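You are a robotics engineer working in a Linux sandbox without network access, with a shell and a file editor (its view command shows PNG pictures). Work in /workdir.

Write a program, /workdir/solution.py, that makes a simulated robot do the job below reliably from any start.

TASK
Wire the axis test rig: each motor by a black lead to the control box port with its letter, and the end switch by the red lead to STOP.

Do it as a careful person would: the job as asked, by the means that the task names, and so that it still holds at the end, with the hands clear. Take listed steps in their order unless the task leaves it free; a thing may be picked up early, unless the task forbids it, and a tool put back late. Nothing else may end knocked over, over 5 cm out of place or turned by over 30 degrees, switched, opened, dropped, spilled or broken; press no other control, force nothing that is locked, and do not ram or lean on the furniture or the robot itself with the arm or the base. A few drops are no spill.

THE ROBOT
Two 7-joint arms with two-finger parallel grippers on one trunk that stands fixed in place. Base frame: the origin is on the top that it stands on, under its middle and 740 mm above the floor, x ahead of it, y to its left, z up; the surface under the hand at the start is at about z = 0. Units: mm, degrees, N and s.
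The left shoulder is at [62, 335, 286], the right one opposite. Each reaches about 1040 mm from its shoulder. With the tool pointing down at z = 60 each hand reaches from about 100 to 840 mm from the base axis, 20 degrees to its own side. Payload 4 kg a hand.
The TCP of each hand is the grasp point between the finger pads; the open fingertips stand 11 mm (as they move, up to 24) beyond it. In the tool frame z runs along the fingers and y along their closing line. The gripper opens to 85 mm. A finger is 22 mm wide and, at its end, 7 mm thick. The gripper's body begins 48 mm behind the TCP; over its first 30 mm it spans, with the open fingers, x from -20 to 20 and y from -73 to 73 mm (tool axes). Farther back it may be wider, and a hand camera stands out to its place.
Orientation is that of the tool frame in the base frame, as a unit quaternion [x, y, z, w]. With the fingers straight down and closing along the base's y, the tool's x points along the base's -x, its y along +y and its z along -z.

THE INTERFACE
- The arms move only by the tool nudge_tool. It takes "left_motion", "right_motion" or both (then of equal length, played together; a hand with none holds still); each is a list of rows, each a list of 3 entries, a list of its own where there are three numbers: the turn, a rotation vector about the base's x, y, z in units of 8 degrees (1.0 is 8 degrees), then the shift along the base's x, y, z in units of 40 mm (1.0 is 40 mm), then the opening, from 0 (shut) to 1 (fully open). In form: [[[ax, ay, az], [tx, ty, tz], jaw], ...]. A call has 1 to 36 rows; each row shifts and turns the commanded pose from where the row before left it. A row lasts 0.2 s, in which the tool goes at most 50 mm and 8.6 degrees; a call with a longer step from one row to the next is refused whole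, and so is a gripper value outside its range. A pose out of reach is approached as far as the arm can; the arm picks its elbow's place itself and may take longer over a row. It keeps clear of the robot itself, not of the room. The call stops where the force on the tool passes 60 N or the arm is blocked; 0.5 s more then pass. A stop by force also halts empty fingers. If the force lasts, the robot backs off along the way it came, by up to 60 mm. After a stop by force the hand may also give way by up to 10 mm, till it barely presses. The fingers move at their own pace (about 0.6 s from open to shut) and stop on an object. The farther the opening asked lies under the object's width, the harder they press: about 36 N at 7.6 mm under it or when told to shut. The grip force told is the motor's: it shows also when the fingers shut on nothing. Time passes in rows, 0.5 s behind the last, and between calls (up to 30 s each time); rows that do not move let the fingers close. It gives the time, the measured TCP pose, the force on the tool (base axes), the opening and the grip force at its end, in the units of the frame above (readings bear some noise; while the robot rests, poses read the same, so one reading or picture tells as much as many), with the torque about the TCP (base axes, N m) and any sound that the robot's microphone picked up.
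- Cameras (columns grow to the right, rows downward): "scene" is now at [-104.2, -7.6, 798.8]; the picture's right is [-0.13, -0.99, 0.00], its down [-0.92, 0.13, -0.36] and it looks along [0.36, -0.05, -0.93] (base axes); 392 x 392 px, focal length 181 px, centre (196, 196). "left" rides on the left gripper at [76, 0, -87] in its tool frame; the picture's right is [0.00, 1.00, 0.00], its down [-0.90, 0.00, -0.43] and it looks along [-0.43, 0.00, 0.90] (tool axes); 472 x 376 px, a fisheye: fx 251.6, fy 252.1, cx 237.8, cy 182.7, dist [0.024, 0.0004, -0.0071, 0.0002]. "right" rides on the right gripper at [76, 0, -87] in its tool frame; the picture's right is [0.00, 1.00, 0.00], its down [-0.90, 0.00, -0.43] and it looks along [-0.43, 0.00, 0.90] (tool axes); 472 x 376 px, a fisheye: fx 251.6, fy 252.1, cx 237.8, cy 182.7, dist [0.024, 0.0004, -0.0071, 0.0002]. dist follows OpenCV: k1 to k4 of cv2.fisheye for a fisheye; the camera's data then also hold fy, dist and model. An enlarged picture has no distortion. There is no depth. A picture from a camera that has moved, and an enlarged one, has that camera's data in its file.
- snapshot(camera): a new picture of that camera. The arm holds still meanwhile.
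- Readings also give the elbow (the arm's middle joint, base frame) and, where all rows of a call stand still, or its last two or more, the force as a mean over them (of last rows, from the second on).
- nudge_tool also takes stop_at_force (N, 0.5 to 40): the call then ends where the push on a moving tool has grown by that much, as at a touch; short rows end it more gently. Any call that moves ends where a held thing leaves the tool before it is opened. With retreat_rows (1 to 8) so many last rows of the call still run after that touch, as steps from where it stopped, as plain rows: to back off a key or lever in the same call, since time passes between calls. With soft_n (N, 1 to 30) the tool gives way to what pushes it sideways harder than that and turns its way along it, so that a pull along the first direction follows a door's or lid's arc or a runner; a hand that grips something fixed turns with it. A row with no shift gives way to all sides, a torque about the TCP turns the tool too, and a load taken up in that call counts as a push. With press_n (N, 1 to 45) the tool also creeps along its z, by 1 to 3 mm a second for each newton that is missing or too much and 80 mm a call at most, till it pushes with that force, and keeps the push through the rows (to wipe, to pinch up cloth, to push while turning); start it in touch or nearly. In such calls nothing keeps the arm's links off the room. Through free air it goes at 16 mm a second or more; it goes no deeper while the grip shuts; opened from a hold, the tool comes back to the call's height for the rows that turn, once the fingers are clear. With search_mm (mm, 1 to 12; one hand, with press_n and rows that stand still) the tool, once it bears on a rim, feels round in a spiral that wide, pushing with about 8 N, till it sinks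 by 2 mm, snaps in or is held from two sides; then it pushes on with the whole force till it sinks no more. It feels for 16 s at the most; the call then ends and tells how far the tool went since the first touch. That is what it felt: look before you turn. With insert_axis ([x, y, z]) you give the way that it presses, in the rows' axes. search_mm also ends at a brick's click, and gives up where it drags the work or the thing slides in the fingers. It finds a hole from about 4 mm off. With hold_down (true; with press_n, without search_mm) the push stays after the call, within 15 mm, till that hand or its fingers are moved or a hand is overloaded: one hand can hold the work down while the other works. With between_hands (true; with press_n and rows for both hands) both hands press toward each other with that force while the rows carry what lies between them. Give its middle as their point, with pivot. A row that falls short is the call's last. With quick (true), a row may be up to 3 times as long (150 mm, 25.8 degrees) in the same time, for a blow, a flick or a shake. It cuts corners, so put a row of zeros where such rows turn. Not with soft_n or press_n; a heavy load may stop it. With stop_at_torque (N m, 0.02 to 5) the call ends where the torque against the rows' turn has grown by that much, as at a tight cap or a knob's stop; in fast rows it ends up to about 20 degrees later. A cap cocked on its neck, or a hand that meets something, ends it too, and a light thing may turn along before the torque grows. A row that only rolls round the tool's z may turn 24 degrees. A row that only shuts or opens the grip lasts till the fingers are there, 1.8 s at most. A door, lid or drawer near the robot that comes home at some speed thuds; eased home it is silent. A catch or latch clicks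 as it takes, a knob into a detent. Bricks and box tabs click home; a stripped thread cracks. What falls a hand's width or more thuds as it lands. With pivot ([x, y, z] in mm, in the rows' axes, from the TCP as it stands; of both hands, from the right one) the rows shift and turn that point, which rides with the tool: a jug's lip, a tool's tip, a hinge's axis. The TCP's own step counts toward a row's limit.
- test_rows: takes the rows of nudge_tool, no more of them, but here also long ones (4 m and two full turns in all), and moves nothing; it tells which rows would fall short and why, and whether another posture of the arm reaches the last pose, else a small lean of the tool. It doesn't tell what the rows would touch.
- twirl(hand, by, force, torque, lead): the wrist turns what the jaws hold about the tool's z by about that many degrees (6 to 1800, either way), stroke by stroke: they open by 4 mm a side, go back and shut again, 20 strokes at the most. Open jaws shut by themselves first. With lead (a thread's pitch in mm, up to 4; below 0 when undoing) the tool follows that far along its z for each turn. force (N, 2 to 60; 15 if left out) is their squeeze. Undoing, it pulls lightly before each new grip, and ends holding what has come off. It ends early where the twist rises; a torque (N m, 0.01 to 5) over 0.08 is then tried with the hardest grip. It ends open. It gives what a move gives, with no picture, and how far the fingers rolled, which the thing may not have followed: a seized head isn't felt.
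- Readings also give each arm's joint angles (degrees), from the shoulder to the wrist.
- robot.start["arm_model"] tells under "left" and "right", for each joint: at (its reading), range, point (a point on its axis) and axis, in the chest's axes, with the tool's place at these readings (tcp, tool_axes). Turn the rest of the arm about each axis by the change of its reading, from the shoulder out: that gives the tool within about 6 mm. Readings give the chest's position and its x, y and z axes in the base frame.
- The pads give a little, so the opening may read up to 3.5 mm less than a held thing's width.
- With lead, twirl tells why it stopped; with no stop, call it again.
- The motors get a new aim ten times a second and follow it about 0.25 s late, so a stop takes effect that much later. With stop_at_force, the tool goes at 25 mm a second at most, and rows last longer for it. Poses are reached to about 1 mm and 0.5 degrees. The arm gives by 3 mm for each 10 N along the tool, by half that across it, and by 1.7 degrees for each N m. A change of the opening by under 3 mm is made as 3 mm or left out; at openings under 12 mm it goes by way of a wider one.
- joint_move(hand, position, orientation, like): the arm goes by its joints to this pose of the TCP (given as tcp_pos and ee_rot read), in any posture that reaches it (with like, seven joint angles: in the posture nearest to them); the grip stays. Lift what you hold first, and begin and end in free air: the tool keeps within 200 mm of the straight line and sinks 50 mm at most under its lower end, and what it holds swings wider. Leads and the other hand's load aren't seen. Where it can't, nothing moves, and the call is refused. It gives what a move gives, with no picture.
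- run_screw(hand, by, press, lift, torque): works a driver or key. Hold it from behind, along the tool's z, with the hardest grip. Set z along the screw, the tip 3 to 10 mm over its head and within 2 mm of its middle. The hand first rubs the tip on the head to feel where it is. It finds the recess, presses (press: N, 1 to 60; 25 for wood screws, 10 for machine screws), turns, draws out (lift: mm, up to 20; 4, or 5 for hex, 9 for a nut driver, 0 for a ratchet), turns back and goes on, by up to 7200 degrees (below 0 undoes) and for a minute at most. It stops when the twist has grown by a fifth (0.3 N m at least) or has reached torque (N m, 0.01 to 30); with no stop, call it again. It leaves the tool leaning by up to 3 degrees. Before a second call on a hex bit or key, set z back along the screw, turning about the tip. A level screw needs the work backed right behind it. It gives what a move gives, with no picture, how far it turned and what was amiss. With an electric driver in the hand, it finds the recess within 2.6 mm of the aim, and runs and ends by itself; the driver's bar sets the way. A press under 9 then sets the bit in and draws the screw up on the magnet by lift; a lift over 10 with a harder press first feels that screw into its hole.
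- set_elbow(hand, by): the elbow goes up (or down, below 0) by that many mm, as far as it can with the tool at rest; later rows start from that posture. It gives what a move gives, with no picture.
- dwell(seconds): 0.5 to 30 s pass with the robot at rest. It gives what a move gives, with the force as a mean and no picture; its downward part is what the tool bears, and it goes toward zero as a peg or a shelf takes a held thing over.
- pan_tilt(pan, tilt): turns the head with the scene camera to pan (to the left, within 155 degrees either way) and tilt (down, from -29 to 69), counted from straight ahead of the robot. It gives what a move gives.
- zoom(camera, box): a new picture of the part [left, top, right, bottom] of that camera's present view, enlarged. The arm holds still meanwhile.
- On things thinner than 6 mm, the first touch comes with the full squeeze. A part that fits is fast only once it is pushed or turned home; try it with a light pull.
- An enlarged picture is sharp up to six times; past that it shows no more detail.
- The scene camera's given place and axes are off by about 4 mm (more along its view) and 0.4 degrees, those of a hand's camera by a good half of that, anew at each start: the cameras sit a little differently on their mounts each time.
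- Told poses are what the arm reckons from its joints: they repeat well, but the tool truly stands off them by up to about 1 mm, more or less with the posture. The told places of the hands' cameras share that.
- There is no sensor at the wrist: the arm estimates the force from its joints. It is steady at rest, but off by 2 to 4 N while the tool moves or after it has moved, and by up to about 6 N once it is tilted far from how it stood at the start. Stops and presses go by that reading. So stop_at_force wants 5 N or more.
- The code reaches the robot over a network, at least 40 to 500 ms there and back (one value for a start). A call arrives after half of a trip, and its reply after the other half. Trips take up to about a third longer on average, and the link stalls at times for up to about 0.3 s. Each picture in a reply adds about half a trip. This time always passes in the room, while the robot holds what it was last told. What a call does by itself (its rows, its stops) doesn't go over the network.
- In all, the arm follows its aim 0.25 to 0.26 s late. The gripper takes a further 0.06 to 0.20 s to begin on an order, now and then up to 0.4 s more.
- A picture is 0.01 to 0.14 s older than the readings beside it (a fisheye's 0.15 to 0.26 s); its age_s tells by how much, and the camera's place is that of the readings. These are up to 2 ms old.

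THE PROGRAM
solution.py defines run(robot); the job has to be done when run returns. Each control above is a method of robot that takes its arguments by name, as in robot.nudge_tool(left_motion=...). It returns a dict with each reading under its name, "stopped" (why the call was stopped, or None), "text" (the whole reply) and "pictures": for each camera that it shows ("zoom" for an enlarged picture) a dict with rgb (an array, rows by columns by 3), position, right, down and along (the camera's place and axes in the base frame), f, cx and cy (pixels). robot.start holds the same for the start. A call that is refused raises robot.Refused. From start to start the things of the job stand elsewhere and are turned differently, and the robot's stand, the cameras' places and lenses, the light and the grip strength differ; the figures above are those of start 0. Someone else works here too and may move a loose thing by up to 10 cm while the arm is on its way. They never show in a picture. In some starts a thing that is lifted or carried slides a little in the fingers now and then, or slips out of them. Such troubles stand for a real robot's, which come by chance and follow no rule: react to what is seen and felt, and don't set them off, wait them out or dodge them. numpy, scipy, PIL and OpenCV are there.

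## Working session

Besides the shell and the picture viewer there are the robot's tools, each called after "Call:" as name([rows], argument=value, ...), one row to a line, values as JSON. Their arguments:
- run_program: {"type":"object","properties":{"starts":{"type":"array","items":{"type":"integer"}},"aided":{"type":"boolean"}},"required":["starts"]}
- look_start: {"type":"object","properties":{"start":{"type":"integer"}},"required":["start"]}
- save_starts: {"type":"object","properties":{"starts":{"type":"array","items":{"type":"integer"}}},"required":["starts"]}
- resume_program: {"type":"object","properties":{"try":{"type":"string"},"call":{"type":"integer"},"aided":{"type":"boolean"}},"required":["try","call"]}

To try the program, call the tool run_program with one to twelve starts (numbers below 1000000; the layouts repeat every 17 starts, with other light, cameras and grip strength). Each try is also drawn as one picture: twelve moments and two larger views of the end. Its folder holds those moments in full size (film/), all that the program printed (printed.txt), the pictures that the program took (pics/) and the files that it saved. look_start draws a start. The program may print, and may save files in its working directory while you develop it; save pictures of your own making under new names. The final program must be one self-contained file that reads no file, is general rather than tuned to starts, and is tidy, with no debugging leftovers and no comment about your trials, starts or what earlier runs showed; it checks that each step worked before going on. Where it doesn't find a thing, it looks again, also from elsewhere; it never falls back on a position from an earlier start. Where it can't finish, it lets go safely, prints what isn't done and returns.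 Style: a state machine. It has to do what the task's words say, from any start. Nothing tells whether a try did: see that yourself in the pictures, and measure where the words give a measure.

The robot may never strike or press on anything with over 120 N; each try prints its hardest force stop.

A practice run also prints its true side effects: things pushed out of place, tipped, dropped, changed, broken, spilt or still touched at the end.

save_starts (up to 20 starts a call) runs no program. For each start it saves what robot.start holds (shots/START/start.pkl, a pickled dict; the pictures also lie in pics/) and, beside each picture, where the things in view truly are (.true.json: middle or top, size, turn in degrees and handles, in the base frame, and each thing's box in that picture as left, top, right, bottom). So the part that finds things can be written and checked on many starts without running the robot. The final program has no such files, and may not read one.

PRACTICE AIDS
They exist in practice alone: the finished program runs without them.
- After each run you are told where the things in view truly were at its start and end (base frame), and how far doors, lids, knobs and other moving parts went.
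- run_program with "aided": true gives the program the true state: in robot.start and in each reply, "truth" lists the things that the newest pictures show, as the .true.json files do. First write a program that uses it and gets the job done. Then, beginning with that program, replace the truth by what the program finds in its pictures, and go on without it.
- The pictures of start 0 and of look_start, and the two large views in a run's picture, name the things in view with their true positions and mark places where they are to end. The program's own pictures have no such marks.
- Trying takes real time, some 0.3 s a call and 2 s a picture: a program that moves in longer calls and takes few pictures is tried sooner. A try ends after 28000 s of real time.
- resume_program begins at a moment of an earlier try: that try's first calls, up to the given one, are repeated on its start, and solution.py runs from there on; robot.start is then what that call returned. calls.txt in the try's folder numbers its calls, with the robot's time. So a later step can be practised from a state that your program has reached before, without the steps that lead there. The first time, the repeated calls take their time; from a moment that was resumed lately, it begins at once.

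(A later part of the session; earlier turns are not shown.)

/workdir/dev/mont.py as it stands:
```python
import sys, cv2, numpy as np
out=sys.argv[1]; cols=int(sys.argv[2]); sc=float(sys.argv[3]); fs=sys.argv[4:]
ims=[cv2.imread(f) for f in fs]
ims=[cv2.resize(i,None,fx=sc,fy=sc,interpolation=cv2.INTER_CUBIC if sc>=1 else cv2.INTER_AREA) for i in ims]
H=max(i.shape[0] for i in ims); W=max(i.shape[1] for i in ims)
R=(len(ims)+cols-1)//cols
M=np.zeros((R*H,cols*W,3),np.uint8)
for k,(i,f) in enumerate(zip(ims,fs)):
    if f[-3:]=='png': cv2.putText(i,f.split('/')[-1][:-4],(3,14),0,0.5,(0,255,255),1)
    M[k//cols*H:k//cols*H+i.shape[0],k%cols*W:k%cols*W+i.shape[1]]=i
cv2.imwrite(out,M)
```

```bash
cd /workdir; sed -n 290,540p src/70_job.py; cat dev/hook.py; cat dev/build.sh dev/st.sh dev/sub.py dev/probe.sh
```

```text
        aside = mover.freest(grip.hand, [moved(tool, shift) for shift in shifts])
        points = [(T @ grip.frame)[:3, 3] for T in (tool, aside)]
        pictures = []
        for goal in (aside, tool):
            pictures.append(self.eyes.take("scene", np.mean(points, axis=0) - 170 * UP, 240))
            mover.follow(grip.hand, [goal], 20, GUARD)
        self.check_grip()
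        hang = measure_hang(pictures, points, grip.colour)
        hang = dbg_hang(hang, pictures, points)
        self.hang = max(hang, 150) if self.straightened else hang
        return self.hand_over if self.straightened or hang > CRUMPLED else self.trail

    def trail(self):
        """Trails a crumpled lead onto the table, for the other hand to take its far plug."""
        mover, grip, helper = self.mover, self.grip, OTHER[self.grip.hand]
        options = self.table.trail_corners(grip, mover.tool(grip.hand), self.hang)
        corners = mover.best_way(grip.hand, options, (12, 2, 2, 3), lambda paths: 0)
        mover.follow(grip.hand, route(corners[:-1]), 25, GUARD)
        self.check_grip()
        self.pulled = corners[-1]
        held = apply(corners[-2] @ grip.frame, (0, 0, -BODY / 2))
        place = (corners[-3] @ grip.frame)[:3, 3] * [1, 1, 0] + 10 * UP
        for yaw in (0, 180, 90, 270):
            picture = self.look_from(helper, place, 130, 260, yaw, 0)
            if picture:
                plugs = [plug for plug in find_plugs(TopView([picture], place, (150, 150), 1), grip.colour, 0.2)
                         if norm(np.cross(unit(plug.middle - picture.eye), held - picture.eye)) > 22
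                         and not any(map(plug.lies_like, self.loose))]
                show([picture]); dbg("MATES", [(p.middle - place, p.score) for p in plugs])
                plug = max(plugs, key=lambda plug: plug.score - norm(plug.middle - place) / 400, default=None)
                self.pick = plug and self.planner.pick(helper, plug, False, self.tries(plug))
                if self.pick:
                    return self.measure
        raise Setback("the far plug of a crumpled lead is not to be had")

    def pull(self):
        """Draws the two plugs apart until the cord is taut, lets the far one go and lifts the lead again."""
        mover, hand, helper = self.mover, self.grip.hand, OTHER[self.grip.hand]
        mover.attempt(hand, [self.pulled], 4, 7)
        dbg("PULLED", norm(apply(mover.tool(hand), (0, 0, 20)) - apply(mover.tool(helper), (0, 0, 20))))
        show([self.eyes.take("scene", (mover.tool(hand) + mover.tool(helper))[:3, 3] / 2, 200)])
        self.let_go(helper)
        self.withdraw(helper)
        mover.park(helper)
        tool = mover.tool(hand)
        lifts = [moved(tool, UP * (HIGH - tool[2, 3]) - [0, SIDE[hand] * back, 0]) for back in (100, 200, 0)]
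        mover.follow(hand, [mover.freest(hand, lifts)], 25, GUARD)
        self.check_grip()
        self.straightened = True
        return self.present

    # -- handing over

    def present(self):
        """Holds the plug out to where the other hand can get behind it."""
        mover, giver = self.mover, self.grip.hand
        for _, _, way, self.posture in self.planner.meetings(self.grip, mover.joints(giver), mover.tool(giver)[None]):
            if mover.in_reach(giver, np.concatenate([way, way[-1:] @ RETREAT])):
                mover.follow(giver, way, 30, GUARD)
                self.check_grip()
                return self.size_up if self.anchor is None else self.hand_over
        raise Setback("the hands can't meet")

    def see_held(self, *cameras):
        """Measures how the plug sits in the fingers, as the first camera has it.

        One camera alone tells less than two did, so then the old pose stands while it fits nearly as well."""
        self.mover.rest()
        self.check_grip()
        grip = self.grip
        tool = self.mover.tool(grip.hand)
        pictures = [self.eyes.take(camera, apply(tool @ grip.frame, (0, 0, -6)), 35) for camera in cameras]
        fits = [fit_held(pictures, grip.colour, grip.roll, tool @ grip.frame, spread)
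                for spread in (UNMOVED, NUDGED, SLID)]
        scores = np.array([score for _, score in fits]) + (0.13 * (len(cameras) == 1), 0.02, 0)
        frame, score = fits[scores.argmax()]
        change = inv(tool @ grip.frame) @ frame
        dbg("FIT held", cameras, (100 * scores).round(), change[:3, 3], turn_between(np.eye(4), change)); show_held(pictures, grip, frame, score)
        if score < 0.42:
            raise Setback("the plug is not to be made out in the fingers")
        grip.frame = inv(tool) @ frame

    def hand_over(self):
        mover, grip = self.mover, self.grip
        giver, taker = grip.hand, OTHER[grip.hand]
        mover.set_jaw(taker, 38)
        mover.reach(taker, mover.tool(giver) @ grip.frame @ TAKEN @ BACKED, self.posture)
        self.see_held(taker, giver)
        covered = -apply(inv(grip.frame), [(-11, 0, FINGERTIP), (-11, 0, FINGERTIP - 16)])[:, 2].min()
        pitch = grip.frame[2, 2]
        dbg("COVERED", covered, pitch)
        if not (2 < covered < 11.5 and -0.6 < pitch < 0.5):
            raise Setback("the plug has slid too far in the fingers")
        tool = mover.tool(giver)
        held = tool @ grip.frame
        axis = held[:3, 2] - max(pitch - 0.17, 0) * tool[:3, 2]
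        tips = apply(held, (0, 0, -covered - 2.5))
        take = pose(tips, axis, np.cross(tool[:3, 1], axis)) @ step((0, 0, -FINGERTIP))
        mover.follow(taker, [take @ BACKED, take @ step((0, 0, -15))], 20, GUARD)
        mover.follow(taker, [take], 5, GUARD)
        mover.set_jaw(taker, 0)
        if abs(mover.width(taker) - mover.width(giver)) > 1.5:
            raise Setback(f"the fingers closed to {mover.width(taker)} mm, not on the plug alone")
        frame = inv(take) @ held
        aslant = pose((0, 0, 0), heading(0) - 0.9 * UP, UP)
        resting = moved(aslant, UP * (4 - apply(aslant @ frame, (0, 0, TONGUE))[2]))
        self.grip = Grip(taker, grip.colour, frame, grip.roll, resting)
        self.let_go(giver, RETREAT)
        self.see_held(taker, giver)
        self.let_go(giver)
        mover.park(giver)
        return self.carry

    # -- plugging in

    def carry(self):
        mover, hand = self.mover, self.grip.hand
        if self.anchor is None:
            self.strangers = self.loose + Table(self.from_head(), self.rig, mover).plugs(self.grip.colour)
            self.planner.drops = self.table.drops(self.rig.at(self.target), self.hang)
        for way, drop in self.planner.carries(hand, mover.tool(hand), self.grip.plug)[:6]:
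            if mover.in_reach(hand, np.concatenate([way, moved(way[-1:], -HOVER * UP)])):
                mover.follow(hand, way, 25, GUARD)
                if self.anchor is None:
                    self.landing = drop * [1, 1, 0]; dbg('DROP', drop)
                self.misses = 0
                return self.aim_plug
        raise Setback("the arm can't take the plug to the socket")

    def aim_plug(self):
        """Lines the plug up with the slot, as the hand's own camera sees both."""
        hand = self.grip.hand
        self.see_held(hand)
        socket = self.rig.at(self.target)
        picture = self.eyes.take(hand, socket[:3, 3], 40)
        pixel = find_slot(picture, socket, self.target.colour, 11)
        dbg("SLOTSCORE", slot_scores(picture, socket, self.target.colour, (2, 2))[0].max())
        if pixel is not None:
            ray = picture.ray(pixel)
            found = picture.eye + ray * (socket[2, 3] - picture.eye[2]) / ray[2]
            dbg("SLOT", found - socket[:3, 3])
            socket[:3, 3] = found
        else:
            show([picture])
        hover = min(hover_poses(socket, self.grip.plug), key=lambda T: norm(turn_between(T, self.mover.tool(hand))))
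        self.seat = moved(hover, -HOVER * UP)
        return self.insert

    def press(self, force, **options):
        """Presses the held plug down; gives how high it then stands over its seat."""
        hand = self.grip.hand
        self.mover.send(hand, [[[0, 0, 0], [0, 0, 0], 0]] * 10, press_n=force, insert_axis=[0, 0, -1], **options)
        dbg("PUSH", force, options, (inv(self.seat) @ self.mover.tool(hand))[:3, 3], "snap" in self.mover.now["text"])
        return self.mover.tool(hand)[2, 3] - self.seat[2, 3]

    def insert(self):
        """Feels the plug into the slot and presses harder and harder until it snaps home."""
        mover, hand = self.mover, self.grip.hand
        start = moved(self.seat, (TONGUE + 4) * UP)
        if self.misses:
            beside = moved(start, 14 * heading(110 * self.misses))
            mover.follow(hand, [moved(beside, 18 * UP), beside], 10, GUARD)
        mover.follow(hand, [start], 10, GUARD)
        mover.settle(hand, start)
        mover.rest()
        idle, snaps = mover.force(hand)[2], mover.snaps
        dbg("START", (inv(self.seat) @ mover.tool(hand))[:3, 3], turn_between(self.seat, mover.tool(hand)))
        mover.attempt(hand, [self.seat], 5, 6)
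        dbg("TOUCH", (inv(self.seat) @ mover.tool(hand))[:3, 3])
        height = self.press(12)
        if mover.snaps == snaps and height > ON_RIM:
            height = self.press(20, search_mm=3.5)
        for push in PUSHES:
            if mover.snaps > snaps or (height > ON_RIM - 2 and push > PUSHES[0]):
                break
            height = self.press(push)
        for _ in range(4):
            load = mover.force(hand)[2] - idle
            if load > 5:
                mover.send(hand, [[[0, 0, 0], [0, 0, 0.3 * load / 40], 0]])
        if mover.snaps > snaps:
            return self.release
        if not mover.attempt(hand, [moved(self.seat, HOVER * UP)], 2.5, GUARD) and abs(height) < 2.5:
            mover.attempt(hand, [moved(self.seat, height * UP)], 2.5)
            return self.release
        self.misses += 1
        if self.misses > 3:
            raise Setback("the plug does not go in")
        return self.aim_plug

    def release(self):
        """Lets go of the seated plug and slips the hand sideways out of the cord's arch."""
        mover, hand = self.mover, self.grip.hand
        self.target.filled, self.grip = True, None
        self.shunned.clear()
        mover.set_jaw(hand, 28)
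        aside = mover.tool(hand) @ step((28, 0, -18))
        away = 0 if self.anchor is None else 35 * unit((aside[:3, 3] - self.anchor.point) * [1, 1, 0])
        mover.attempt(hand, [aside, moved(aside @ step((35, 0, -25)), away)], 4, 7)
        self.withdraw(hand)
        return self.survey

    def withdraw(self, hand):
        """Raises a hand; where a cord holds it back, it sinks a little and turns out of the loop."""
        mover = self.mover
        for turn, lean in ((80, 0), (0, 35), (-140, 0), (0, -35), (140, 0), (80, 0)):
            if mover.back_off(hand, 6):
                return
            dbg("SNAG", mover.force(hand))
            low = moved(mover.tool(hand), -30 * UP)
            side = 1 if self.anchor is None else -np.sign(apply(inv(low), self.anchor.point)[1])
            mover.attempt(hand, [low], 10)
            mover.attempt(hand, [low @ step(turn=(side * lean, 0, side * turn))], 10, 7)
            mover.attempt(hand, [mover.tool(hand) @ step((40, 0, 0))], 10, 7)
        raise Setback(f"the {hand} hand is caught in a cord")

    def clear_away(self, hand):
        if self.mover.jaw[hand] < 1:
            self.let_go(hand)
        self.withdraw(hand)
        self.mover.park(hand)

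    def recover(self):
        """Gets the hands free after a setback. A plug that is still held is laid down, or else let go."""
        self.stuck += 1
        if self.grip and (self.stuck > 3 or self.mover.width(self.grip.hand) < THICK - 2.5):
            self.grip = None
        for hand in HANDS:
            if not (self.grip and self.grip.hand == hand):
                self.clear_away(hand)
        return self.lay_down if self.grip else self.survey if self.rig else self.find_rig

    def give_up(self):
        """Lays down what is held and takes the hands away."""
        with contextlib.suppress(Setback, self.robot.Refused):
            if self.grip:
                self.clear_away(OTHER[self.grip.hand])
                self.lay_down()
        for hand in HANDS:
            with contextlib.suppress(Setback, self.robot.Refused):
                self.clear_away(hand)


def run(robot):
    Job(robot).run()

# ======== development hook (not part of the final program)
import builtins as _b
_dbg=open('debug.txt','w',buffering=1)
def dbg(*a): _b.print(*a,file=_dbg)
def print(*a): _b.print(*a); dbg('>>',*a)
import pickle as _pickle, time as _time, traceback as _tb
class _Rec:
    def __init__(s, robot):
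        s._r=robot; s.Refused=robot.Refused; s.start=robot.start; s.log=[]; s.n=0; s.truth=robot.start.get('truth')
    def __getattr__(s, name):
        def call(**k):
            s.n+=1; t0=_time.process_time()
            try: r=getattr(s._r,name)(**k)
            except s.Refused as e:
                s.log.append((name,k,str(e))); dbg(f'  #{s.n} {name} REFUSED {e}'); raise
            s.log.append((name,k,r)); s.truth=r.get('truth',s.truth)
            h='left' if 'left_motion' in k or k.get('hand')=='left' else 'right'
            if name=='test_rows': dbg(f'  #{s.n} test {h} {r["text"][:170]}')
            elif 'time' in r:
                ex=[l[:150] for l in r['text'].split('\n') if not l.startswith(('left_','right_','chest','head','time')) and 'allow a turn' not in l]; ex=[l[:70] if l.startswith('stopped') else l for l in ex]
                o={a:b for a,b in k.items() if a in('press_n','search_mm','stop_at_force')}
                dbg(f"  #{s.n} {name[:5]} {h[0]} {o or ''} t{r['time']} p{r[h+'_tcp_pos']} F{r[h+'_force']} w{r[h+'_gripper_width']} q{[round(x) for x in r[h+'_joint angles']]} {ex or ''}")
            else: dbg(f"  #{s.n} {name} {k.get('camera')}")
            return r
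        return call
_shown=[]
def show(pictures,plug=None):
    for p in pictures:
        im=np.clip(p.rgb,0,255).astype(np.uint8).copy()
        if plug is not None:
            try:
                for u in p.project(outline(p,plug.pose,plug.colour)[0]): cv2.circle(im,tuple(np.round(u*16).astype(int)),22,(0,255,0),-1,cv2.LINE_AA,4)
            except Exception: pass
        im=cv2.resize(im,(280,280),interpolation=cv2.INTER_AREA)
        cv2.putText(im,f'{_REC[0].n} {p.camera[0]} '+(f'{plug.score:.2f}' if plug else ''),(2,14),0,.5,(255,255,0),1)
        cv2.imwrite(f'v{len(_shown):03d}_{_REC[0].n}.jpg',im[...,::-1]); _shown.append(1)
def show_held(pictures,grip,T,score):
    for p in pictures:
        size=280; c=p.project(apply(T,(0,0,-9))); r=p.f*26/norm(apply(T,(0,0,-9))-p.eye); s=size/2/r
        M=np.array([[s,0,size/2-s*c[0]],[0,s,size/2-s*c[1]]])
        im=cv2.warpAffine((np.sqrt(np.clip(p.rgb,0,255)/255)*255).astype(np.uint8),M,(size,size),flags=cv2.INTER_CUBIC)
        sh=HeldShape(grip.colour,grip.roll); spots,along,out,radius,weight,side=sh.lines
        eye=apply(inv(T),p.eye); normal=unit(np.cross(along,spots-eye))
        points=spots+radius*normal*np.clip((normal*out).sum(-1,keepdims=True),-1,1)
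        hid=np.any([hidden_by(*so,eye,spots+(radius+.15)*out) for so in sh.solids],axis=0)
        for u in p.project(apply(T,points[~hid])): cv2.circle(im,tuple(np.round((M@np.r_[u,1])*16).astype(int)),18,(0,255,0),-1,cv2.LINE_AA,4)
        cv2.putText(im,f'{_REC[0].n} {p.camera[0]} {score:.2f}',(2,14),0,.5,(255,255,0),1)
        cv2.imwrite(f'v{len(_shown):03d}_{_REC[0].n}.jpg',im[...,::-1]); _shown.append(1)
_REC=[None]
_TRUST=True
def dbg_hang(hang,pictures,points):
    show(pictures)
    ts=[np.array(t['centre'])-points[1] for t in (_REC[0].truth or []) if t['name'].endswith('plug')]
    ts=[t for t in ts if 28<norm(t) and norm(t[:2])<150 and t[2]>-325]
    true=-min(ts,key=lambda t:norm(t[:2]))[2] if ts else None
    dbg('HANG',hang,'true',true,ts,points)
    return true if _TRUST and true is not None and abs(true-hang)>40 else hang
_fits=[]
def _spy(name):
    fn=globals()[name]
    def call(*a):
        r=fn(*a)
        if name=='fit_held' and a[4]!=SLID: return r
        ps=[dict(camera=p.camera,rgb=p.rgb.astype(np.uint8),pose=p.pose,f=p.f,middle=p.middle,fingers=p.fingers) for p in a[0]]
        _fits.append((name,_REC[0].n,ps,[x if not isinstance(x,list) else [(q.colour,q.pose,q.score) for q in x] for x in a[1:]],(r.colour,r.pose,r.score) if isinstance(r,Plug) else (a[1],*r),_REC[0].truth))
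        return r
    globals()[name]=call
for _n in ('fit_held','measure_plug'): _spy(_n)
_run=run
def run(robot):
    np.set_printoptions(precision=1,suppress=True,linewidth=200)
    rec=_Rec(robot); t0=_time.process_time(); _REC[0]=rec
    try: _run(rec)
    except BaseException: print(_tb.format_exc())
    finally:
        _pickle.dump((robot.start,rec.log),open('log.pkl','wb')); _pickle.dump(_fits,open('fits.pkl','wb'))
        print('cpu',round(_time.process_time()-t0,1),'calls',rec.n)
#!/bin/bash
cd /workdir; cat src/*.py dev/hook.py > solution.py; python -c "import solution" && rm -f debug.txt
#!/bin/bash
# states of a run with call numbers
awk '/^  #/{n=substr($1,2)} /^STATE/{printf "%s:%s ",n,$2} /^>>/{printf "[%s] ",substr($0,4,60)} END{print ""}' /workdir/runs/$1/debug.txt | sed 's/hand_over/ho/g; s/survey/sv/g; s/[0-9]*:choose //g; s/[0-9]*:recover //g; s/aim_plug/aim/g; s/measure/me/g; s/pick_up/pu/g; s/present/pr/g; s/insert/in/g; s/release/rel/g'
def sub(p,*pairs):
    p='/workdir/src/'+p; s=open(p).read()
    for a,b in pairs:
        if isinstance(a,tuple):
            assert s.count(a[0])==1,(p,a,s.count(a[0]))
            i=s.index(a[0]); j=s.index(a[1],i) if a[1] else len(s); s=s[:i]+b+s[j:]
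        else:
            assert s.count(a)==1,(p,a,s.count(a)); s=s.replace(a,b)
    open(p,'w').write(s)
#!/bin/bash
# probe.sh run file : build a solution for resume_program that runs the given snippet with job ready
cd /workdir
python - "$1" "$2" <<'P'
import pickle,sys,glob
start,log=pickle.load(open(f'runs/{sys.argv[1]}/log.pkl','rb'))
lens={c:{k:(v if k!='rgb' else None) for k,v in p.items() if k in('position','right','down','along','f','cx','cy','model','dist','rgb')} for c,p in start['pictures'].items()}
lens={c:{k:(list(map(float,v)) if hasattr(v,'__len__') and not isinstance(v,str) else v) for k,v in p.items()} for c,p in lens.items()}
src=''.join(open(f).read() for f in sorted(glob.glob('src/*.py')))
src+=f'''
_ARM={start['arm_model']!r}
_LENS={lens!r}
def run(robot):
    robot.start['arm_model']=_ARM
    for c in _LENS: _LENS[c]['rgb']=np.zeros((392,392,3) if c=='scene' else (376,472,3))
    robot.start['pictures']=_LENS
    job=Job(robot); mover=job.mover; eyes=job.eyes
    for h in HANDS: mover.jaw[h]=min(1,mover.width(h)/85) if mover.now[h+'_gripper_force']<10 else 0
    probe(job,mover,eyes)
'''+open(sys.argv[2]).read()+open('dev/hook.py').read()
open('solution.py','w').write(src)
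P
```

```bash
cd /workdir; ls runs | tail -20; ls runs/020* | head -30; cat dev/ins.py dev/land.py dev/dn.py | head -120
```

```text
015_start4
015_start5
015_start7
016_start5
017_start0
017_start1
017_start13
017_start3
017_start4
017_start5
018_start1
019_start1
020_start0
020_start1
020_start13
020_start16
020_start2
020_start4
020_start7
020_start9
runs/020_start0:
calls.txt
debug.txt
film
film.png
fits.pkl
log.pkl
pics
printed.txt
solution.py
v000_62.jpg
v001_70.jpg
v002_70.jpg
v003_89.jpg
v004_89.jpg
v005_95.jpg
v006_103.jpg
v007_103.jpg
v008_132.jpg
v009_140.jpg
v010_140.jpg
v011_159.jpg
v012_159.jpg
v013_165.jpg
v014_173.jpg
v015_173.jpg
v016_186.jpg
v017_206.jpg
v018_206.jpg
v019_211.jpg
import sys,re
for run in sys.argv[1:]:
    cur=''
    for l in open(f'/workdir/{run}/debug.txt'):
        l=l.strip()
        if l.startswith('STATE aim_plug'):
            if cur: print(cur)
            cur=run.split('start')[1]+' '
        elif l.startswith('FIT held') and "',)" in l: cur+=re.sub(r"FIT held \('(.)\w+',\) ",r'\1',l).replace('.]',']').replace('. ',' ').replace('  ',' ')+' '
        elif l.startswith('SLOTSCORE'): cur+='s%.2f '%float(l.split()[1])
        elif l.startswith('TOUCH'): cur+='T'+re.sub(r'\s+',' ',l[6:])+' '
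        elif l.startswith('PUSH'): cur+=re.sub(r'\s+',' ',l[5:].replace(' {} ','').replace(" {'search_mm': 3.5} ",'S').replace(' False','').replace(' True','!'))+' '
        elif l.startswith('SNAG'): cur+=l+' '
    print(cur)
exec(open('/workdir/dev/data.py').read())
import re
for run in sys.argv[1:]:
    start,log=pickle.load(open(f'{run}/log.pkl','rb'))
    n=0; st=[]
    for l in open(f'{run}/debug.txt'):
        m=re.match(r'  #(\d+)',l)
        if m: n=int(m.group(1))
        if l.startswith('STATE'): st.append((n,l.split()[1]))
    for (a,s),(b,s2) in zip(st,st[1:]):
        if s!='carry' or s2!='aim_plug': continue
        moves=[(k,r) for name,k,r in log[a:b] if name=='nudge_tool']
        hand='left' if 'left_motion' in moves[0][0] else 'right'
        prev=[r for name,k,r in log[:a] if not isinstance(r,str) and 'left_tcp_pos' in r][-1]
        T=FakeMover(prev).tool(hand)
        if T[2,3]<380: continue
        path=[]
        for k,r in moves:
            for turn,shift,_ in k[hand+'_motion']:
                T=T.copy(); T[:3,:3]=step(turn=8*np.array(turn))[:3,:3]@T[:3,:3]; T[:3,3]+=40*np.array(shift); path.append(T)
        path=np.array(path); o=path[np.argmin(np.abs(path[:,2,3]-300))]
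        t0=[r['truth'] for name,k,r in log[:a] if name=='zoom'][-1]
        t1=[r['truth'] for name,k,r in log[b:] if name=='zoom'][0]
        P0=[np.array(t['centre']) for t in t0 if t['name'].endswith('plug')]
        hang=[p for p in P0 if 95<p[2]<380]
        new=[t for t in t1 if t['name'].endswith('plug') and min(norm(t['centre']-p) for p in P0)>15 and norm(t['centre']-T[:3,3])>45 and abs(t['centre'][1])<560]
        port=T[:3,3]; d=unit((o[:3,3]-port)*[1,1,0]); F=pose(port*[1,1,0],UP,d)
        H=FakeMover(prev).tool(hand)
        print(run.split('/')[-1],a,hand[0],'over',apply(inv(F),o[:3,3])[:1].round(),'toolx',np.round(np.degrees(np.arctan2(*(T[:3,0]@F[:3,1::-1])))),'hang',[apply(inv(pose(H[:3,3],UP,H[:3,0]+H[:3,2])),p).round().tolist() for p in hang],'mate',[(apply(inv(F),t['centre']).round().tolist(),t['tilt']) for t in new])
# dn.py run first last : debug views whose call number lies in the range
import sys,re,subprocess,glob,cv2,numpy as np
run,a,b=sys.argv[1],int(sys.argv[2]),int(sys.argv[3]); cols=int(sys.argv[4]) if len(sys.argv)>4 else 6
fs=sorted(glob.glob(f'/workdir/runs/{run}/v*.jpg'))
fs=[f for f in fs if '_' in f.split('/')[-1] and a<=int(f.split('_')[-1][:-4])<=b] if '_' in fs[0].split('/')[-1] else fs[a:b]
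subprocess.run(['python','/workdir/dev/mont.py','/workdir/dev/a.png',str(cols),'1']+fs)
```

```bash
cd /workdir; for s in 0 1 2 4 7 9 13 16; do echo "== $s"; dev/st.sh 020_start$s | cut -c1-2600; done
```

```text
== 0
:find_rig 54:sv 62:me 70:pu 80:pr 82:size_up 89:trail 95:me 103:pu [pu: the plug has been moved] 112:lay_down 121:sv 132:me 140:pu 150:pr 152:size_up 159:trail 165:me 173:pu 182:pull 197:pr 199:size_up 206:ho 225:carry 235:aim 238:in 245:rel 249:sv 260:me 268:pu 281:lay_down 290:sv 300:me 308:pu 321:pr 323:ho 344:carry 346:aim 349:in 357:rel 361:sv 372:me 380:pu 390:pr 392:size_up 399:trail 405:me [me: the plug's outline is unclear] 420:lay_down 429:sv 440:me 448:pu 458:pr 460:size_up 467:trail 473:me 481:pu [pu: the fingers closed to 0.0 mm, not on the plug alone] 499:lay_down 509:sv 520:me 528:pu [pu: the fingers closed to 18.8 mm, not on the plug alon] 546:sv 554:find_rig 597:look_over 604:me 612:pu 622:pr 624:size_up 631:trail 637:me 645:pu 654:pull 669:pr [pr: the hands can't meet] 669:lay_down [lay_down: there is no place that the left arm can get to] 669:lay_down [lay_down: there is no place that the left arm can get to] 669:lay_down [lay_down: there is no place that the left arm can get to] 677:sv 685:me 693:pu 703:pr 705:size_up 712:ho 733:carry 743:aim 746:in 753:rel 757:sv 768:find_rig 808:look_over 815:me 823:pu 833:pr 835:ho 856:carry 858:aim 861:in 871:rel 875:sv 886:me 894:pu 904:pr 906:size_up 913:trail 919:me 927:pu [pu: the plug has been moved] 936:lay_down 946:sv 957:me 965:pu 975:pr 977:size_up 984:trail 990:me [me: the plug's outline is unclear] 1004:lay_down 1014:sv 1024:me 1032:pu 1042:pr 1044:size_up 1051:trail 1057:me 1065:pu 1074:pull 1089:pr 1091:size_up 1098:ho 1119:carry 1129:aim 1132:in 1137:rel 1141:sv 1152:me 1160:pu 1170:pr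 1172:ho 1193:carry 1195:aim 1198:in 1206:rel 1210:sv 1221:me 1229:pu 1239:pr 1241:size_up 1248:trail 1254:me 1262:pu 1271:pull 1286:pr 1288:size_up 1295:ho 1315:carry 1325:aim 1328:in 1336:aim 1339:in 1348:aim 1351:in 1361:aim 1364:in [in: the plug does not go in] 1373:give_up [Not done: 2 plugs are not in their sockets.] [cpu 211.9 calls 1388] 
== 1
:find_rig 49:sv 57:me 66:pu 76:pr 78:size_up 85:trail 91:me 99:pu 108:pull 123:pr 125:size_up 132:ho 153:carry 163:aim 166:in 175:aim 178:in 191:aim 194:in 204:aim 207:in [in: the plug does not go in] 217:lay_down 226:sv 236:me 244:pu 254:pr 256:size_up 263:trail 269:me 277:pu 286:pull 301:pr 303:size_up 310:ho 330:carry 339:aim 342:in 350:aim 353:in 361:aim 364:in 373:aim 376:in [in: the plug does not go in] 384:lay_down 393:sv 403:me 411:pu 421:pr 423:size_up 430:trail [trail: there is no place that the right arm can get to] 430:lay_down 439:sv 450:me 458:pu 468:pr 470:size_up 477:trail [trail: there is no place that the right arm can get to] 477:lay_down 486:sv 497:me 505:pu 515:pr 517:size_up 524:trail 530:me 538:pu 547:pull 562:pr 564:size_up 571:ho [ho: the plug has slid too far in the fingers] 583:lay_down 591:sv 602:me 610:pu [pu: the arm can't get down to the plug] 618:sv 626:me 634:pu 644:pr 646:size_up 653:trail 659:me 667:pu 676:pull 691:pr 693:size_up 700:ho [ho: the plug has slid too far in the fingers] 712:lay_down 721:sv 732:me 740:pu 750:pr 752:size_up 759:trail [trail: the far plug of a crumpled lead is not to be had] 783:lay_down 793:sv 804:me 812:pu 822:pr 824:size_up 831:trail 837:me 845:pu 854:pull [the left arm did not arrive (stopped in row 7 (right hand): ] [pull: the plug slipped out of the fingers] 876:sv 884:me 892:pu 902:pr [pr: the hands can't meet] 902:lay_down [lay_down: there is no place that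 the left arm can get to] 902:give_up [Not done: 8 plugs are not in their sockets.] [cpu 134.3 calls 908] 
== 2
:find_rig 51:sv 59:me 67:pu 77:pr 79:size_up 86:trail 93:me 101:pu 110:pull 125:pr 127:size_up 134:ho [ho: the plug has slid too far in the fingers] 146:lay_down 155:sv 166:me 174:pu 184:pr 186:size_up 193:trail 199:me 207:pu 216:pull 230:pr 232:size_up 239:ho [ho: the plug has slid too far in the fingers] 251:lay_down 260:sv 271:me 279:pu 289:pr 291:size_up 298:trail 304:me 312:pu 321:pull 336:pr 338:size_up 345:ho 366:carry [carry: the arm can't take the plug to the socket] 373:lay_down 382:sv 393:me 401:pu 411:pr 413:size_up 420:trail 426:me 434:pu 446:pull 461:pr 463:size_up 470:ho 491:carry 501:aim 504:in 515:aim 518:in 530:aim 533:in 543:aim 546:in [in: the plug does not go in] 557:lay_down 566:sv 577:me 585:pu 595:pr 597:size_up 604:trail 610:me 618:pu 628:pull 643:pr 645:size_up 652:ho 672:carry 682:aim 685:in 694:rel 698:sv 709:me 718:pu 731:pr 733:ho [ho: the plug has slid too far in the fingers] 745:lay_down 754:sv 764:me 772:pu 782:pr 784:ho 804:carry 806:aim 809:in 814:rel 823:sv 834:me 842:pu 852:lay_down [lay_down: there is no place that the left arm can get to] 852:lay_down [lay_down: there is no place that the left arm can get to] 852:lay_down [lay_down: there is no place that the left arm can get to] 852:lay_down [lay_down: there is no place that the left arm can get to] 857:sv 865:me 873:pu 883:pr 885:size_up 892:trail 898:me [me: the plug's outline is unclear] 913:lay_down 923:sv 934:me 942:pu 952:pr 954:size_up 961:trail 967:me 975:pu 984:pull 999:pr 1001:size_up 1008:ho 1029:carry 1038:aim 1041:in [in: the left arm did not arrive (out of reach)] 1042:give_up [Not done: 6 plugs are not in their sockets.] [cpu 180.4 calls 1053] 
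== 4
:find_rig 53:sv 61:me 69:pu 79:pr 81:size_up 88:trail 94:me 102:pu 111:pull 126:pr 128:size_up 135:ho 156:carry 165:aim 168:in 177:aim 180:in 191:aim 194:in [in: the right arm did not arrive (out of reach)] 195:lay_down [lay_down: there is no place that the right arm can get to] 195:lay_down [lay_down: there is no place that the right arm can get to] 195:lay_down [lay_down: there is no place that the right arm can get to] 203:sv 211:me 219:pu 229:pr 231:size_up 238:trail 244:me 252:pu 261:pull 276:pr 278:size_up 285:ho [ho: the plug is not to be made out in the fingers] 297:lay_down 306:sv 317:me 325:pu 335:pr 337:size_up 344:trail 350:me 358:pu 367:pull 382:pr 384:size_up 391:ho 412:carry 421:aim 424:in 433:aim 436:in 447:aim 450:in 461:aim 464:in [in: the plug does not go in] 474:lay_down 483:sv 494:me 502:pu 512:pr 514:size_up 521:trail 527:me 535:pu 547:pull 561:pr 563:size_up 570:ho [ho: the plug has slid too far in the fingers] 582:lay_down 591:sv 602:me 610:pu 620:pr 622:size_up 629:trail 635:me [me: the plug's outline is unclear] 648:lay_down 658:sv 669:me 677:pu 687:pr 689:size_up 696:trail 703:me 711:pu 720:pull 733:pr 735:size_up 742:ho 763:carry 773:aim 776:in 784:rel 788:sv 799:me 807:pu 817:pr 819:ho [ho: the left arm did not arrive (out of reach)] 832:lay_down 841:sv 852:me 860:pu 870:pr 872:ho 893:carry 895:aim 898:in 905:rel 909:sv 919:me 927:pu 937:pr 939:size_up 946:trail 953:me 961:pu 970:pull 985:pr 987:size_up 994:ho 1015:carry 1024:aim 1027:in 1037:aim 1040:in 1052:aim 1055:in 1067:aim 1070:in [in: the plug does not go in] 1082:lay_down 1091:sv 1101:me 1109:pu 1119:pr 1121:size_up 1128:trail 1134:me 1142:pu 1151:pull 1165:pr 1167:size_up 1174:ho 1194:carry 1204:aim 1207:in 1216:aim 1219:in 1232:aim 1235:in 1247:aim 1250:in [in: the plug does not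 go in] 1262:give_up [Not done: 6 plugs are not in their sockets.] [cpu 221.6 calls 1277] 
== 7
:find_rig 50:sv 58:me 66:pu 76:pr 78:size_up 85:trail 91:me [me: the plug's outline is unclear] 104:lay_down 113:sv 124:me 132:pu 142:pr 144:size_up 151:trail 157:me [me: the plug's outline is unclear] 170:lay_down 179:sv 190:me 198:pu 208:pr 210:size_up 217:trail 223:me 231:pu 240:pull 255:pr 257:size_up 264:ho 284:carry 293:aim 296:in 307:aim 310:in 321:aim 324:in 336:aim 339:in [in: the plug does not go in] 351:lay_down 360:sv 371:me 379:pu 389:pr 391:size_up 398:trail 404:me 412:pu 421:pull 436:pr 438:size_up 445:ho [ho: the plug is not to be made out in the fingers] 457:lay_down 466:sv 477:me 485:pu 495:pr 497:size_up 504:trail 514:me 522:pu 531:pull 544:pr 546:size_up 553:ho 574:carry 584:aim 587:in 599:aim 602:in 613:aim 616:in 628:aim 631:in [in: the plug does not go in] 644:lay_down 654:sv 664:me 672:pu 685:pr 687:size_up 694:trail 700:me 708:pu 717:pull 732:pr 734:size_up 741:ho 762:carry [carry: the arm can't take the plug to the socket] 769:lay_down 778:sv 789:me 797:pu 807:pr 809:size_up 816:trail 822:me 830:pu 839:pull 854:pr 856:size_up 863:ho 884:carry 893:aim 896:in 907:aim 910:in 921:aim 924:in 936:aim 939:in [in: the plug does not go in] 950:lay_down 959:sv 970:me 978:pu 988:pr 990:size_up 997:trail 1003:me 1011:pu 1020:pull 1035:pr 1037:size_up 1044:ho 1064:carry 1073:aim 1076:in 1087:aim 1090:in 1101:aim 1104:in 1116:aim 1119:in [in: the plug does not go in] 1131:lay_down 1140:sv 1151:me 1159:pu 1169:pr 1171:size_up 1178:trail 1184:me 1192:pu [pu: the plug has been moved] 1202:lay_down 1212:sv 1223:me 1231:pu 1241:pr 1243:size_up 1250:trail 1256:me [me: the plug's outline is unclear] 1271:lay_down 1280:sv 1291:me 1299:pu 1309:pr 1311:size_up 1318:trail 1324:me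 1332:pu 1341:pull 1356:pr 1358:size_up 1365:ho 1385:carry 1395:aim 1398:in 1409:aim 1412:in [in: the right arm did not arrive (out of reach)] 1413:give_up [Not done: 8 plugs are not in their sockets.] [cpu 245.7 calls 1420] 
== 9
:find_rig 51:sv 59:me 67:pu 77:pr 80:size_up 87:trail 97:me [me: the plug's outline is unclear] 109:lay_down 118:sv 129:me 137:pu 147:pr 149:size_up 156:trail 162:me [me: the plug's outline is unclear] 177:lay_down 186:sv 197:me 205:pu 215:pr 217:size_up 224:trail 230:me [me: the plug's outline is unclear] 243:lay_down 253:sv 264:me 272:pu 285:pr 287:size_up 294:trail 301:me 309:pu 318:pull 333:pr 335:size_up 342:ho [ho: the plug is not to be made out in the fingers] 354:lay_down 364:sv 375:me 383:pu 393:pr 396:size_up 403:trail 409:me 417:pu 426:pull 441:pr 443:size_up 450:ho [ho: the plug has slid too far in the fingers] 462:lay_down 471:sv 482:me 490:pu 500:pr 502:size_up 509:trail 515:me 523:pu 532:pull 547:pr 549:size_up 556:ho [ho: the plug has slid too far in the fingers] 567:lay_down 576:sv 587:me 595:pu 605:lay_down 615:sv 626:me 634:pu 644:pr 646:size_up 653:trail 659:me 669:pu 678:pull 693:pr 695:size_up 702:ho [ho: the plug has slid too far in the fingers] 714:lay_down 723:sv 734:me 742:pu 752:pr 754:size_up 761:trail 767:me 775:pu 784:pull 799:pr 801:size_up 808:ho 828:carry 837:aim 840:in 851:aim 854:in 866:aim 869:in 881:aim 884:in [in: the plug does not go in] 895:lay_down 904:sv 915:me 923:pu 933:pr 935:size_up 942:trail 949:me 957:pu 966:pull 981:pr 983:size_up 990:ho 1011:carry 1020:aim 1023:in 1033:aim 1036:in 1047:aim 1050:in 1060:aim 1063:in [in: the plug does not go in] 1074:lay_down 1083:sv 1093:me 1101:pu 1111:pr 1113:size_up 1120:ho 1141:carry 1151:aim 1154:in 1165:aim 1168:in 1179:aim 1182:in 1192:aim 1195:in [in: the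 plug does not go in] 1206:lay_down 1215:sv 1225:me 1233:pu 1243:pr 1245:size_up 1252:trail 1258:me 1266:pu 1275:pull 1290:pr 1292:size_up 1299:ho 1319:carry 1328:aim 1331:in 1340:rel 1344:sv 1354:me 1362:pu [pu: the plug has been moved] 1370:give_up [Not done: 7 plugs are not in their sockets.] [cpu 211.2 calls 1375] 
== 13
:find_rig 49:sv 57:me 65:pu 75:pr 77:size_up 84:trail 90:me 98:pu 107:pull 122:pr 124:size_up 131:ho [ho: the plug has slid too far in the fingers] 143:lay_down 153:sv 164:me 172:pu 182:pr 184:size_up 191:trail 198:me 206:pu 215:pull 229:pr 231:size_up 238:ho [ho: the plug has slid too far in the fingers] 250:lay_down 258:sv 269:me 277:pu 287:pr 289:size_up 296:trail [trail: the far plug of a crumpled lead is not to be had] 318:lay_down 328:sv 339:me 347:pu 357:pr 359:size_up 366:trail 372:me 380:pu [pu: the fingers closed to 0.0 mm, not on the plug alone] 398:lay_down 408:sv 419:me 427:pu 437:pr 439:size_up 446:trail [trail: the far plug of a crumpled lead is not to be had] 470:lay_down 480:sv 491:me 499:pu 509:pr 511:size_up 518:trail 524:me 532:pu 541:pull 556:pr 558:size_up 565:ho [ho: the plug has slid too far in the fingers] 577:lay_down 586:sv 597:me 605:pu 615:pr 617:size_up 624:trail 630:me 638:pu 647:pull 662:pr 664:size_up 671:ho 691:carry 700:aim 703:in 714:aim 717:in 728:aim 731:in 743:aim 746:in [in: the plug does not go in] 757:lay_down 766:sv 777:me 785:pu 798:pr 800:size_up 807:trail 813:me 821:pu 830:pull 845:pr 847:size_up 854:ho 874:carry 883:aim 886:in 896:aim 899:in 911:aim 914:in 927:aim 930:in [in: the plug does not go in] 944:lay_down 953:sv 964:me 972:pu 982:pr 984:size_up 991:trail 997:me 1005:pu [pu: the fingers came down on something] 1022:lay_down 1031:sv 1041:me 1049:pu 1059:pr 1061:size_up 1068:trail 1074:me 1082:pu 1091:pull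 1106:pr 1108:size_up 1115:ho [ho: the plug has slid too far in the fingers] 1127:lay_down 1136:sv 1147:me 1155:pu 1165:lay_down 1175:sv 1186:me 1194:pu 1204:pr 1206:size_up 1213:ho 1234:carry 1244:aim 1247:in 1254:rel 1258:sv 1269:me 1277:pu 1290:pr 1292:ho 1313:carry [carry: the right arm did not arrive (stopped in row 5 (right] 1315:give_up [Not done: 7 plugs are not in their sockets.] [cpu 222.5 calls 1329] 
== 16
:find_rig 49:sv 57:me 65:pu 75:pr 77:size_up 84:trail 90:me 98:pu 107:pull 122:pr 124:size_up 131:ho [ho: the plug has slid too far in the fingers] 143:lay_down 153:sv 164:me 172:pu 182:pr 184:size_up 191:trail 197:me 205:pu 214:pull 229:pr 231:size_up 238:ho [ho: the plug has slid too far in the fingers] 250:lay_down 259:sv 270:me 278:pu 288:pr 290:size_up 297:trail 303:me 311:pu 320:pull 335:pr 337:size_up 344:ho [ho: the plug has slid too far in the fingers] 356:lay_down 366:sv 377:me 385:pu 395:pr 397:size_up 404:trail 410:me 420:pu 432:pull 447:pr 449:size_up 456:ho 477:carry 486:aim 489:in 498:aim 501:in 510:aim 513:in 523:aim 526:in [in: the plug does not go in] 535:lay_down 544:sv 554:me 562:pu 572:pr 574:size_up 581:trail 587:me 595:pu 604:pull 619:pr 621:size_up 628:ho 649:carry 658:aim 661:in 672:aim 675:in 687:aim 690:in 703:aim 706:in [in: the plug does not go in] 719:lay_down 728:sv 739:me 747:pu 757:pr 759:size_up 766:trail 772:me 780:pu 789:pull 804:pr 806:size_up 813:ho 834:carry 843:aim 846:in 854:rel 858:sv 869:me 877:pu 887:lay_down 896:sv 907:search [choose: no white plug is to be had] 943:sv 951:search [choose: no white plug is to be had] 987:sv 995:search [choose: no white plug is to be had] 1031:sv 1039:search [choose: no white plug is to be had] 1072:sv 1080:search [choose: no white plug is to be had] 1114:sv 1122:search [choose: no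 white plug is to be had] 1160:give_up [Not done: 7 plugs are not in their sockets.] [cpu 186.9 calls 1160] 
```

```bash
cd /workdir; cat dev/data.py; for a in "0 669" "1 902" "2 852" "4 195"; do set -- $a; echo "== $1"; grep -n -B7 -A6 -m1 "there is no place that the .* arm can get to" <(awk -v n=$2 '/^  #/{k=substr($1,2)+0} k>=n-8 && k<=n+4' runs/020_start$1/debug.txt) | cut -c1-260; done
```

```text
import pickle, glob, time, sys
exec(''.join(open(f).read() for f in sorted(glob.glob('/workdir/src/*.py'))))
np.set_printoptions(precision=2,suppress=True,linewidth=200)
class FakeMover(Mover):
    def __init__(s, now): s.now=now
    def balls(s,h): return FakeMover.arms[h].balls(s.joints(h))
def load(run):
    start,log=pickle.load(open(f'/workdir/runs/{run}/log.pkl','rb'))
    fixes={c:np.eye(4) for c in('scene','left','right')}
    pics=[]; now=start
    FakeMover.arms={h:Arm(start['arm_model'][h],np.array(start['chest position'])) for h in HANDS}
    for n,(name,k,r) in enumerate(log,1):
        if isinstance(r,str): continue
        if 'left_tcp_pos' in r: now=r
        if name=='zoom':
            m=FakeMover(now); p=Picture(k['camera'],r['pictures']['zoom'],fixes,m); p.raw=r['pictures']['zoom']
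            p.n=n; p.truth=r.get('truth'); p.m=m; p.box=k['box']
            pics.append(p)
    return start,pics,fixes
def save(path,img,sc=1):
    img=np.clip(img,0,255).astype(np.uint8)
    if img.ndim==3: img=img[...,::-1]
    cv2.imwrite(path,cv2.resize(img,None,fx=sc,fy=sc,interpolation=cv2.INTER_CUBIC) if sc!=1 else img)
def tile(ims,cols):
    ims=[i if i.ndim==3 else np.dstack([i]*3) for i in ims]
    H=max(i.shape[0] for i in ims)+2; W=max(i.shape[1] for i in ims)+2
    M=np.zeros(((len(ims)+cols-1)//cols*H,cols*W,3),np.float32)
    for k,i in enumerate(ims): M[k//cols*H:k//cols*H+i.shape[0],k%cols*W:k%cols*W+i.shape[1]]=i
    return M
def overlay(p,plug,sc=1):
    im=np.clip(p.rgb,0,255).astype(np.uint8).copy()
    pts,n=outline(p,plug.pose,plug.colour)
    for u in p.project(pts): cv2.circle(im,tuple(np.round(u*16).astype(int)),20,(0,255,0),-1,cv2.LINE_AA,4)
    a=p.project(apply(plug.pose,[[0,0,-29],[0,0,8]]))
    for u in a: cv2.circle(im,tuple(np.round(u*16).astype(int)),40,(0,120,255),-1,cv2.LINE_AA,4)
    c=p.project(plug.middle); r=int(p.f*26/norm(plug.middle-p.eye))
    im=cv2.resize(cv2.getRectSubPix(im,(2*r,2*r),tuple(map(float,c))),(int(200*sc),)*2,interpolation=cv2.INTER_AREA)
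    cv2.putText(im,f'{p.n} {plug.score:.2f}',(2,12),0,.45,(255,255,0),1)
    return im
def load_fits(run,name='fit_held'):
    out=[]
    for nm,n,ps,args,res,truth in pickle.load(open(f'/workdir/runs/{run}/fits.pkl','rb')):
        if nm!=name: continue
        pics=[]
        for d in ps:
            p=Picture.__new__(Picture); p.camera=d['camera']; p.fixes={p.camera:np.eye(4)}; p.rgb=d['rgb'].astype(np.float32); p.told=d['pose']; p.f=d['f']; p.middle=d['middle']; p.fingers=d['fingers']; p.n=n; pics.append(p)
        out.append((n,pics,args,Plug(*res),truth))
    return out
def true_plug(truth,plug):
    c=apply(plug.pose,(0,0,-10.5)); ts=[t for t in truth if t['name'].endswith('plug')]
    return min(ts,key=lambda t:norm(t['centre']-c)) if ts else None
def wire(p,colour,roll,T,size=270,label=''):
    c=p.project(apply(T,(0,0,-9))); r=p.f*19/norm(apply(T,(0,0,-9))-p.eye); s=size/2/r
    M=np.array([[s,0,size/2-s*c[0]],[0,s,size/2-s*c[1]]])
    im=cv2.warpAffine((np.sqrt(np.clip(p.rgb,0,255)/255)*255).astype(np.uint8),M,(size,size),flags=cv2.INTER_CUBIC)
    sh=HeldShape(colour,roll); spots,along,out,radius,weight,side=sh.lines
    eye=apply(inv(T),p.eye); normal=unit(np.cross(along,spots-eye))
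    points=spots+radius*normal*np.clip((normal*out).sum(-1,keepdims=True),-1,1)
    points[...,2:]+=0.5*(norm(out,axis=1,keepdims=True)==1)*np.sign(eye[...,2:]-spots[:,2:])
    hid=np.any([hidden_by(*so,eye,spots+(radius+.15)*out) for so in sh.solids],axis=0)
    for u in p.project(apply(T,points[~hid])): cv2.circle(im,tuple(np.round((M@np.r_[u,1])*16).astype(int)),18,(0,255,0),-1,cv2.LINE_AA,4)
    cv2.putText(im,label,(2,12),0,.45,(255,255,0),1)
    return im
def calibrated(run):
    start,pics,fixes=load(run)
    T,k=find_box(pics[:6]); rig=Rig(T,k); P=[pics[6]]
    for p in pics[7:]:
        if p.camera=='scene': break
        P.append(p)
    ok=rig.calibrate(P,fixes,18) and rig.find_parts(P) and rig.calibrate(P,fixes,4)
    return start,pics,fixes,rig,ok
== 0
7-  #667 nudge r  t1466.1 p[379.0, -499.9, 339.8] F[2.7, 0.9, 0.5] w85.3 q[-1, 7, 32, 94, -4, 80, -147] 
8-  #668 test left every row is in reach
9-  #669 nudge l {'stop_at_force': 9} t1476.8 p[466.2, 231.7, 410.3] F[-0.6, -0.3, -0.8] w11.3 q[-15, 35, -16, 56, -28, 118, -57] 
10-STATE present
11->> present: the hands can't meet
12-STATE recover
13-STATE lay_down
14:>> lay_down: there is no place that the left arm can get to
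15-STATE recover
16-STATE lay_down
17->> lay_down: there is no place that the left arm can get to
18-STATE recover
19-STATE lay_down
20->> lay_down: there is no place that the left arm can get to
== 1
8-  #900 nudge l {'stop_at_force': 9} t2008.9 p[329.7, -90.0, 31.1] F[-1.9, -0.3, 0.7] w26.4 q[62, 52, -9, 85, 29, 58, 133] ['stops so far: 2, the hardest at 60 N']
9-  #901 nudge l  t2009.9 p[329.6, -90.0, 31.4] F[-0.5, 0.5, 0.9] w16.5 q[62, 52, -9, 85, 29, 59, 134] ['stops so far: 2, the hardest at 60 N']
10-  #902 nudge l {'stop_at_force': 9} t2025.8 p[315.0, -110.7, 409.6] F[-2.4, -0.5, -1.6] w16.5 q[66, 38, -13, 38, 27, 116, 153] ['stops so far: 2, the hardest at 60 N']
11-STATE present
12->> present: the hands can't meet
13-STATE recover
14-STATE lay_down
15:>> lay_down: there is no place that the left arm can get to
16-STATE give_up
17-  #903 nudge l  t2026.8 p[315.0, -110.6, 409.9] F[-2.1, 0.0, -0.9] w28.1 q[66, 38, -13, 38, 27, 116, 153] ['heard: thud, thud', 'stops so far: 2, the hardest at 60 N']
18-  #904 test left left hand would fall short: row 4 (row 4: joint 6 at its end (1 is at the shoulder); short by 9.0 mm and 0.0 degrees; no clear posture reaches the last pose from here; it
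19-  #905 test left every row is in reach
20-  #906 nudge l {'stop_at_force': 9} t2029.3 p[292.8, -106.6, 441.0] F[-2.3, -1.3, 0.3] w28.1 q[84, 37, 38, 35, -3, 118, 168] ['left hand out of reach, approached as far as the arm can: row 5 (row 5: joint 6 at its end (1 is at the shoulder); short by 9.0 mm
== 2
5-FIT again 1.0 [ 0.  0. -0.]
6-  #848 nudge l  t2132.2 p[-55.5, -228.8, 92.5] F[0.4, 1.2, -1.5] w24.9 q[69, 74, -86, 91, 89, 85, -93] 
7-  #849 nudge l {'stop_at_force': 9} t2135.1 p[-49.0, -240.9, 44.1] F[-2.1, -0.2, -1.5] w24.9 q[70, 78, -82, 90, 93, 82, -92] 
8-  #850 nudge l {'stop_at_force': 9} t2136.8 p[-48.6, -246.6, 26.9] F[-1.7, 0.2, -1.1] w24.9 q[70, 80, -81, 90, 95, 81, -92] 
9-  #851 nudge l  t2138.1 p[-48.5, -246.5, 27.1] F[-0.7, 1.3, -1.9] w16.1 q[70, 80, -81, 90, 95, 81, -92] 
10-  #852 nudge l {'stop_at_force': 9} t2154.4 p[-54.3, -227.8, 410.4] F[-3.4, -0.2, -4.4] w16.1 q[78, 45, -84, 53, 63, 105, -64] 
11-STATE lay_down
12:>> lay_down: there is no place that the left arm can get to
13-STATE recover
14-STATE lay_down
15->> lay_down: there is no place that the left arm can get to
16-STATE recover
17-STATE lay_down
18->> lay_down: there is no place that the left arm can get to
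== 4
13-  #194 zoom right
14-SLOTSCORE 0.30456194
15-STATE insert
16-  #195 nudge r {'stop_at_force': 9} t468.6 p[235.4, -42.5, 112.2] F[-0.5, 1.2, 0.9] w16.1 q[11, 22, -43, 145, -23, -6, 60] ['right hand out of reach, approached as far as the arm can: row 4 (row 4: joint 4 at its end (1 is at the shoulder); short by 7.0 mm 
17->> insert: the right arm did not arrive (out of reach)
18-STATE recover
19-STATE lay_down
20:>> lay_down: there is no place that the right arm can get to
21-STATE recover
22-STATE lay_down
23->> lay_down: there is no place that the right arm can get to
24-STATE recover
25-STATE lay_down
26->> lay_down: there is no place that the right arm can get to
```

```bash
cd /workdir; cat runs/*/debug.txt 2>/dev/null | grep -o "heard: [a-z, ]*" | sort | uniq -c | sort -rn | head; echo; for s in 0 1 2 4 7 9 13 16; do grep -h "SLOTSCORE" runs/020_start$s/debug.txt | awk '{printf "%.2f ",$2} END{print ""}'; done; echo; grep -h "FIT held" runs/017_start*/debug.txt runs/015_start*/debug.txt | grep "', '" | sed 's/.*) \[\([^]]*\)\].*/\1/' | awk '{m=$1+0; if($2+0>m)m=$2+0; if($3+0>m)m=$3+0; print m}' | sort -n | uniq -c | awk '{printf "%s:%s ",$2,$1} END{print ""}'; grep -h "FIT held" runs/017_start*/debug.txt | grep "',)" | sed 's/.*) \[\([^]]*\)\].*/\1/' | awk '{m=$1-13; if($2+0>m)m=$2+0; if($3+0>m)m=$3+0; print m}' | sort -n | uniq -c | awk '{printf "%s:%s ",$2,$1} END{print ""}'
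```

```text
     60 heard: snap
      6 heard: thud
      2 heard: thud, thud
      1 heard: pop

0.99 0.99 0.99 0.99 0.63 0.98 0.64 0.66 0.62 0.61 
0.98 0.99 0.99 0.98 0.20 0.99 0.99 0.99 
0.98 0.99 0.98 0.94 0.77 0.83 0.98 
0.59 0.58 0.30 0.66 0.68 0.72 0.66 0.99 0.95 0.96 0.99 0.11 0.96 0.72 0.60 0.00 0.30 
-0.21 0.98 0.99 0.99 0.81 0.77 0.96 0.93 -0.08 0.90 -0.02 -0.06 0.58 0.99 0.99 0.99 0.99 0.98 
-0.07 -0.10 -0.06 -0.09 0.79 0.16 0.24 0.28 0.99 0.06 0.98 -0.10 0.99 
0.99 0.99 0.99 0.99 -0.06 0.02 0.02 0.81 0.98 
0.03 0.02 -0.16 -0.04 0.98 -0.13 0.75 -0.24 0.99 

0:41 70:2 71:1 72:5 73:3 74:1 75:8 76:7 77:9 78:5 79:7 80:5 81:4 82:2 83:3 84:1 85:3 86:3 90:1 
59:2 61:1 62:1 63:1 64:5 65:2 66:2 67:1 68:4 69:3 70:3 73:3 75:1 76:1 77:1 79:3 81:1 
```

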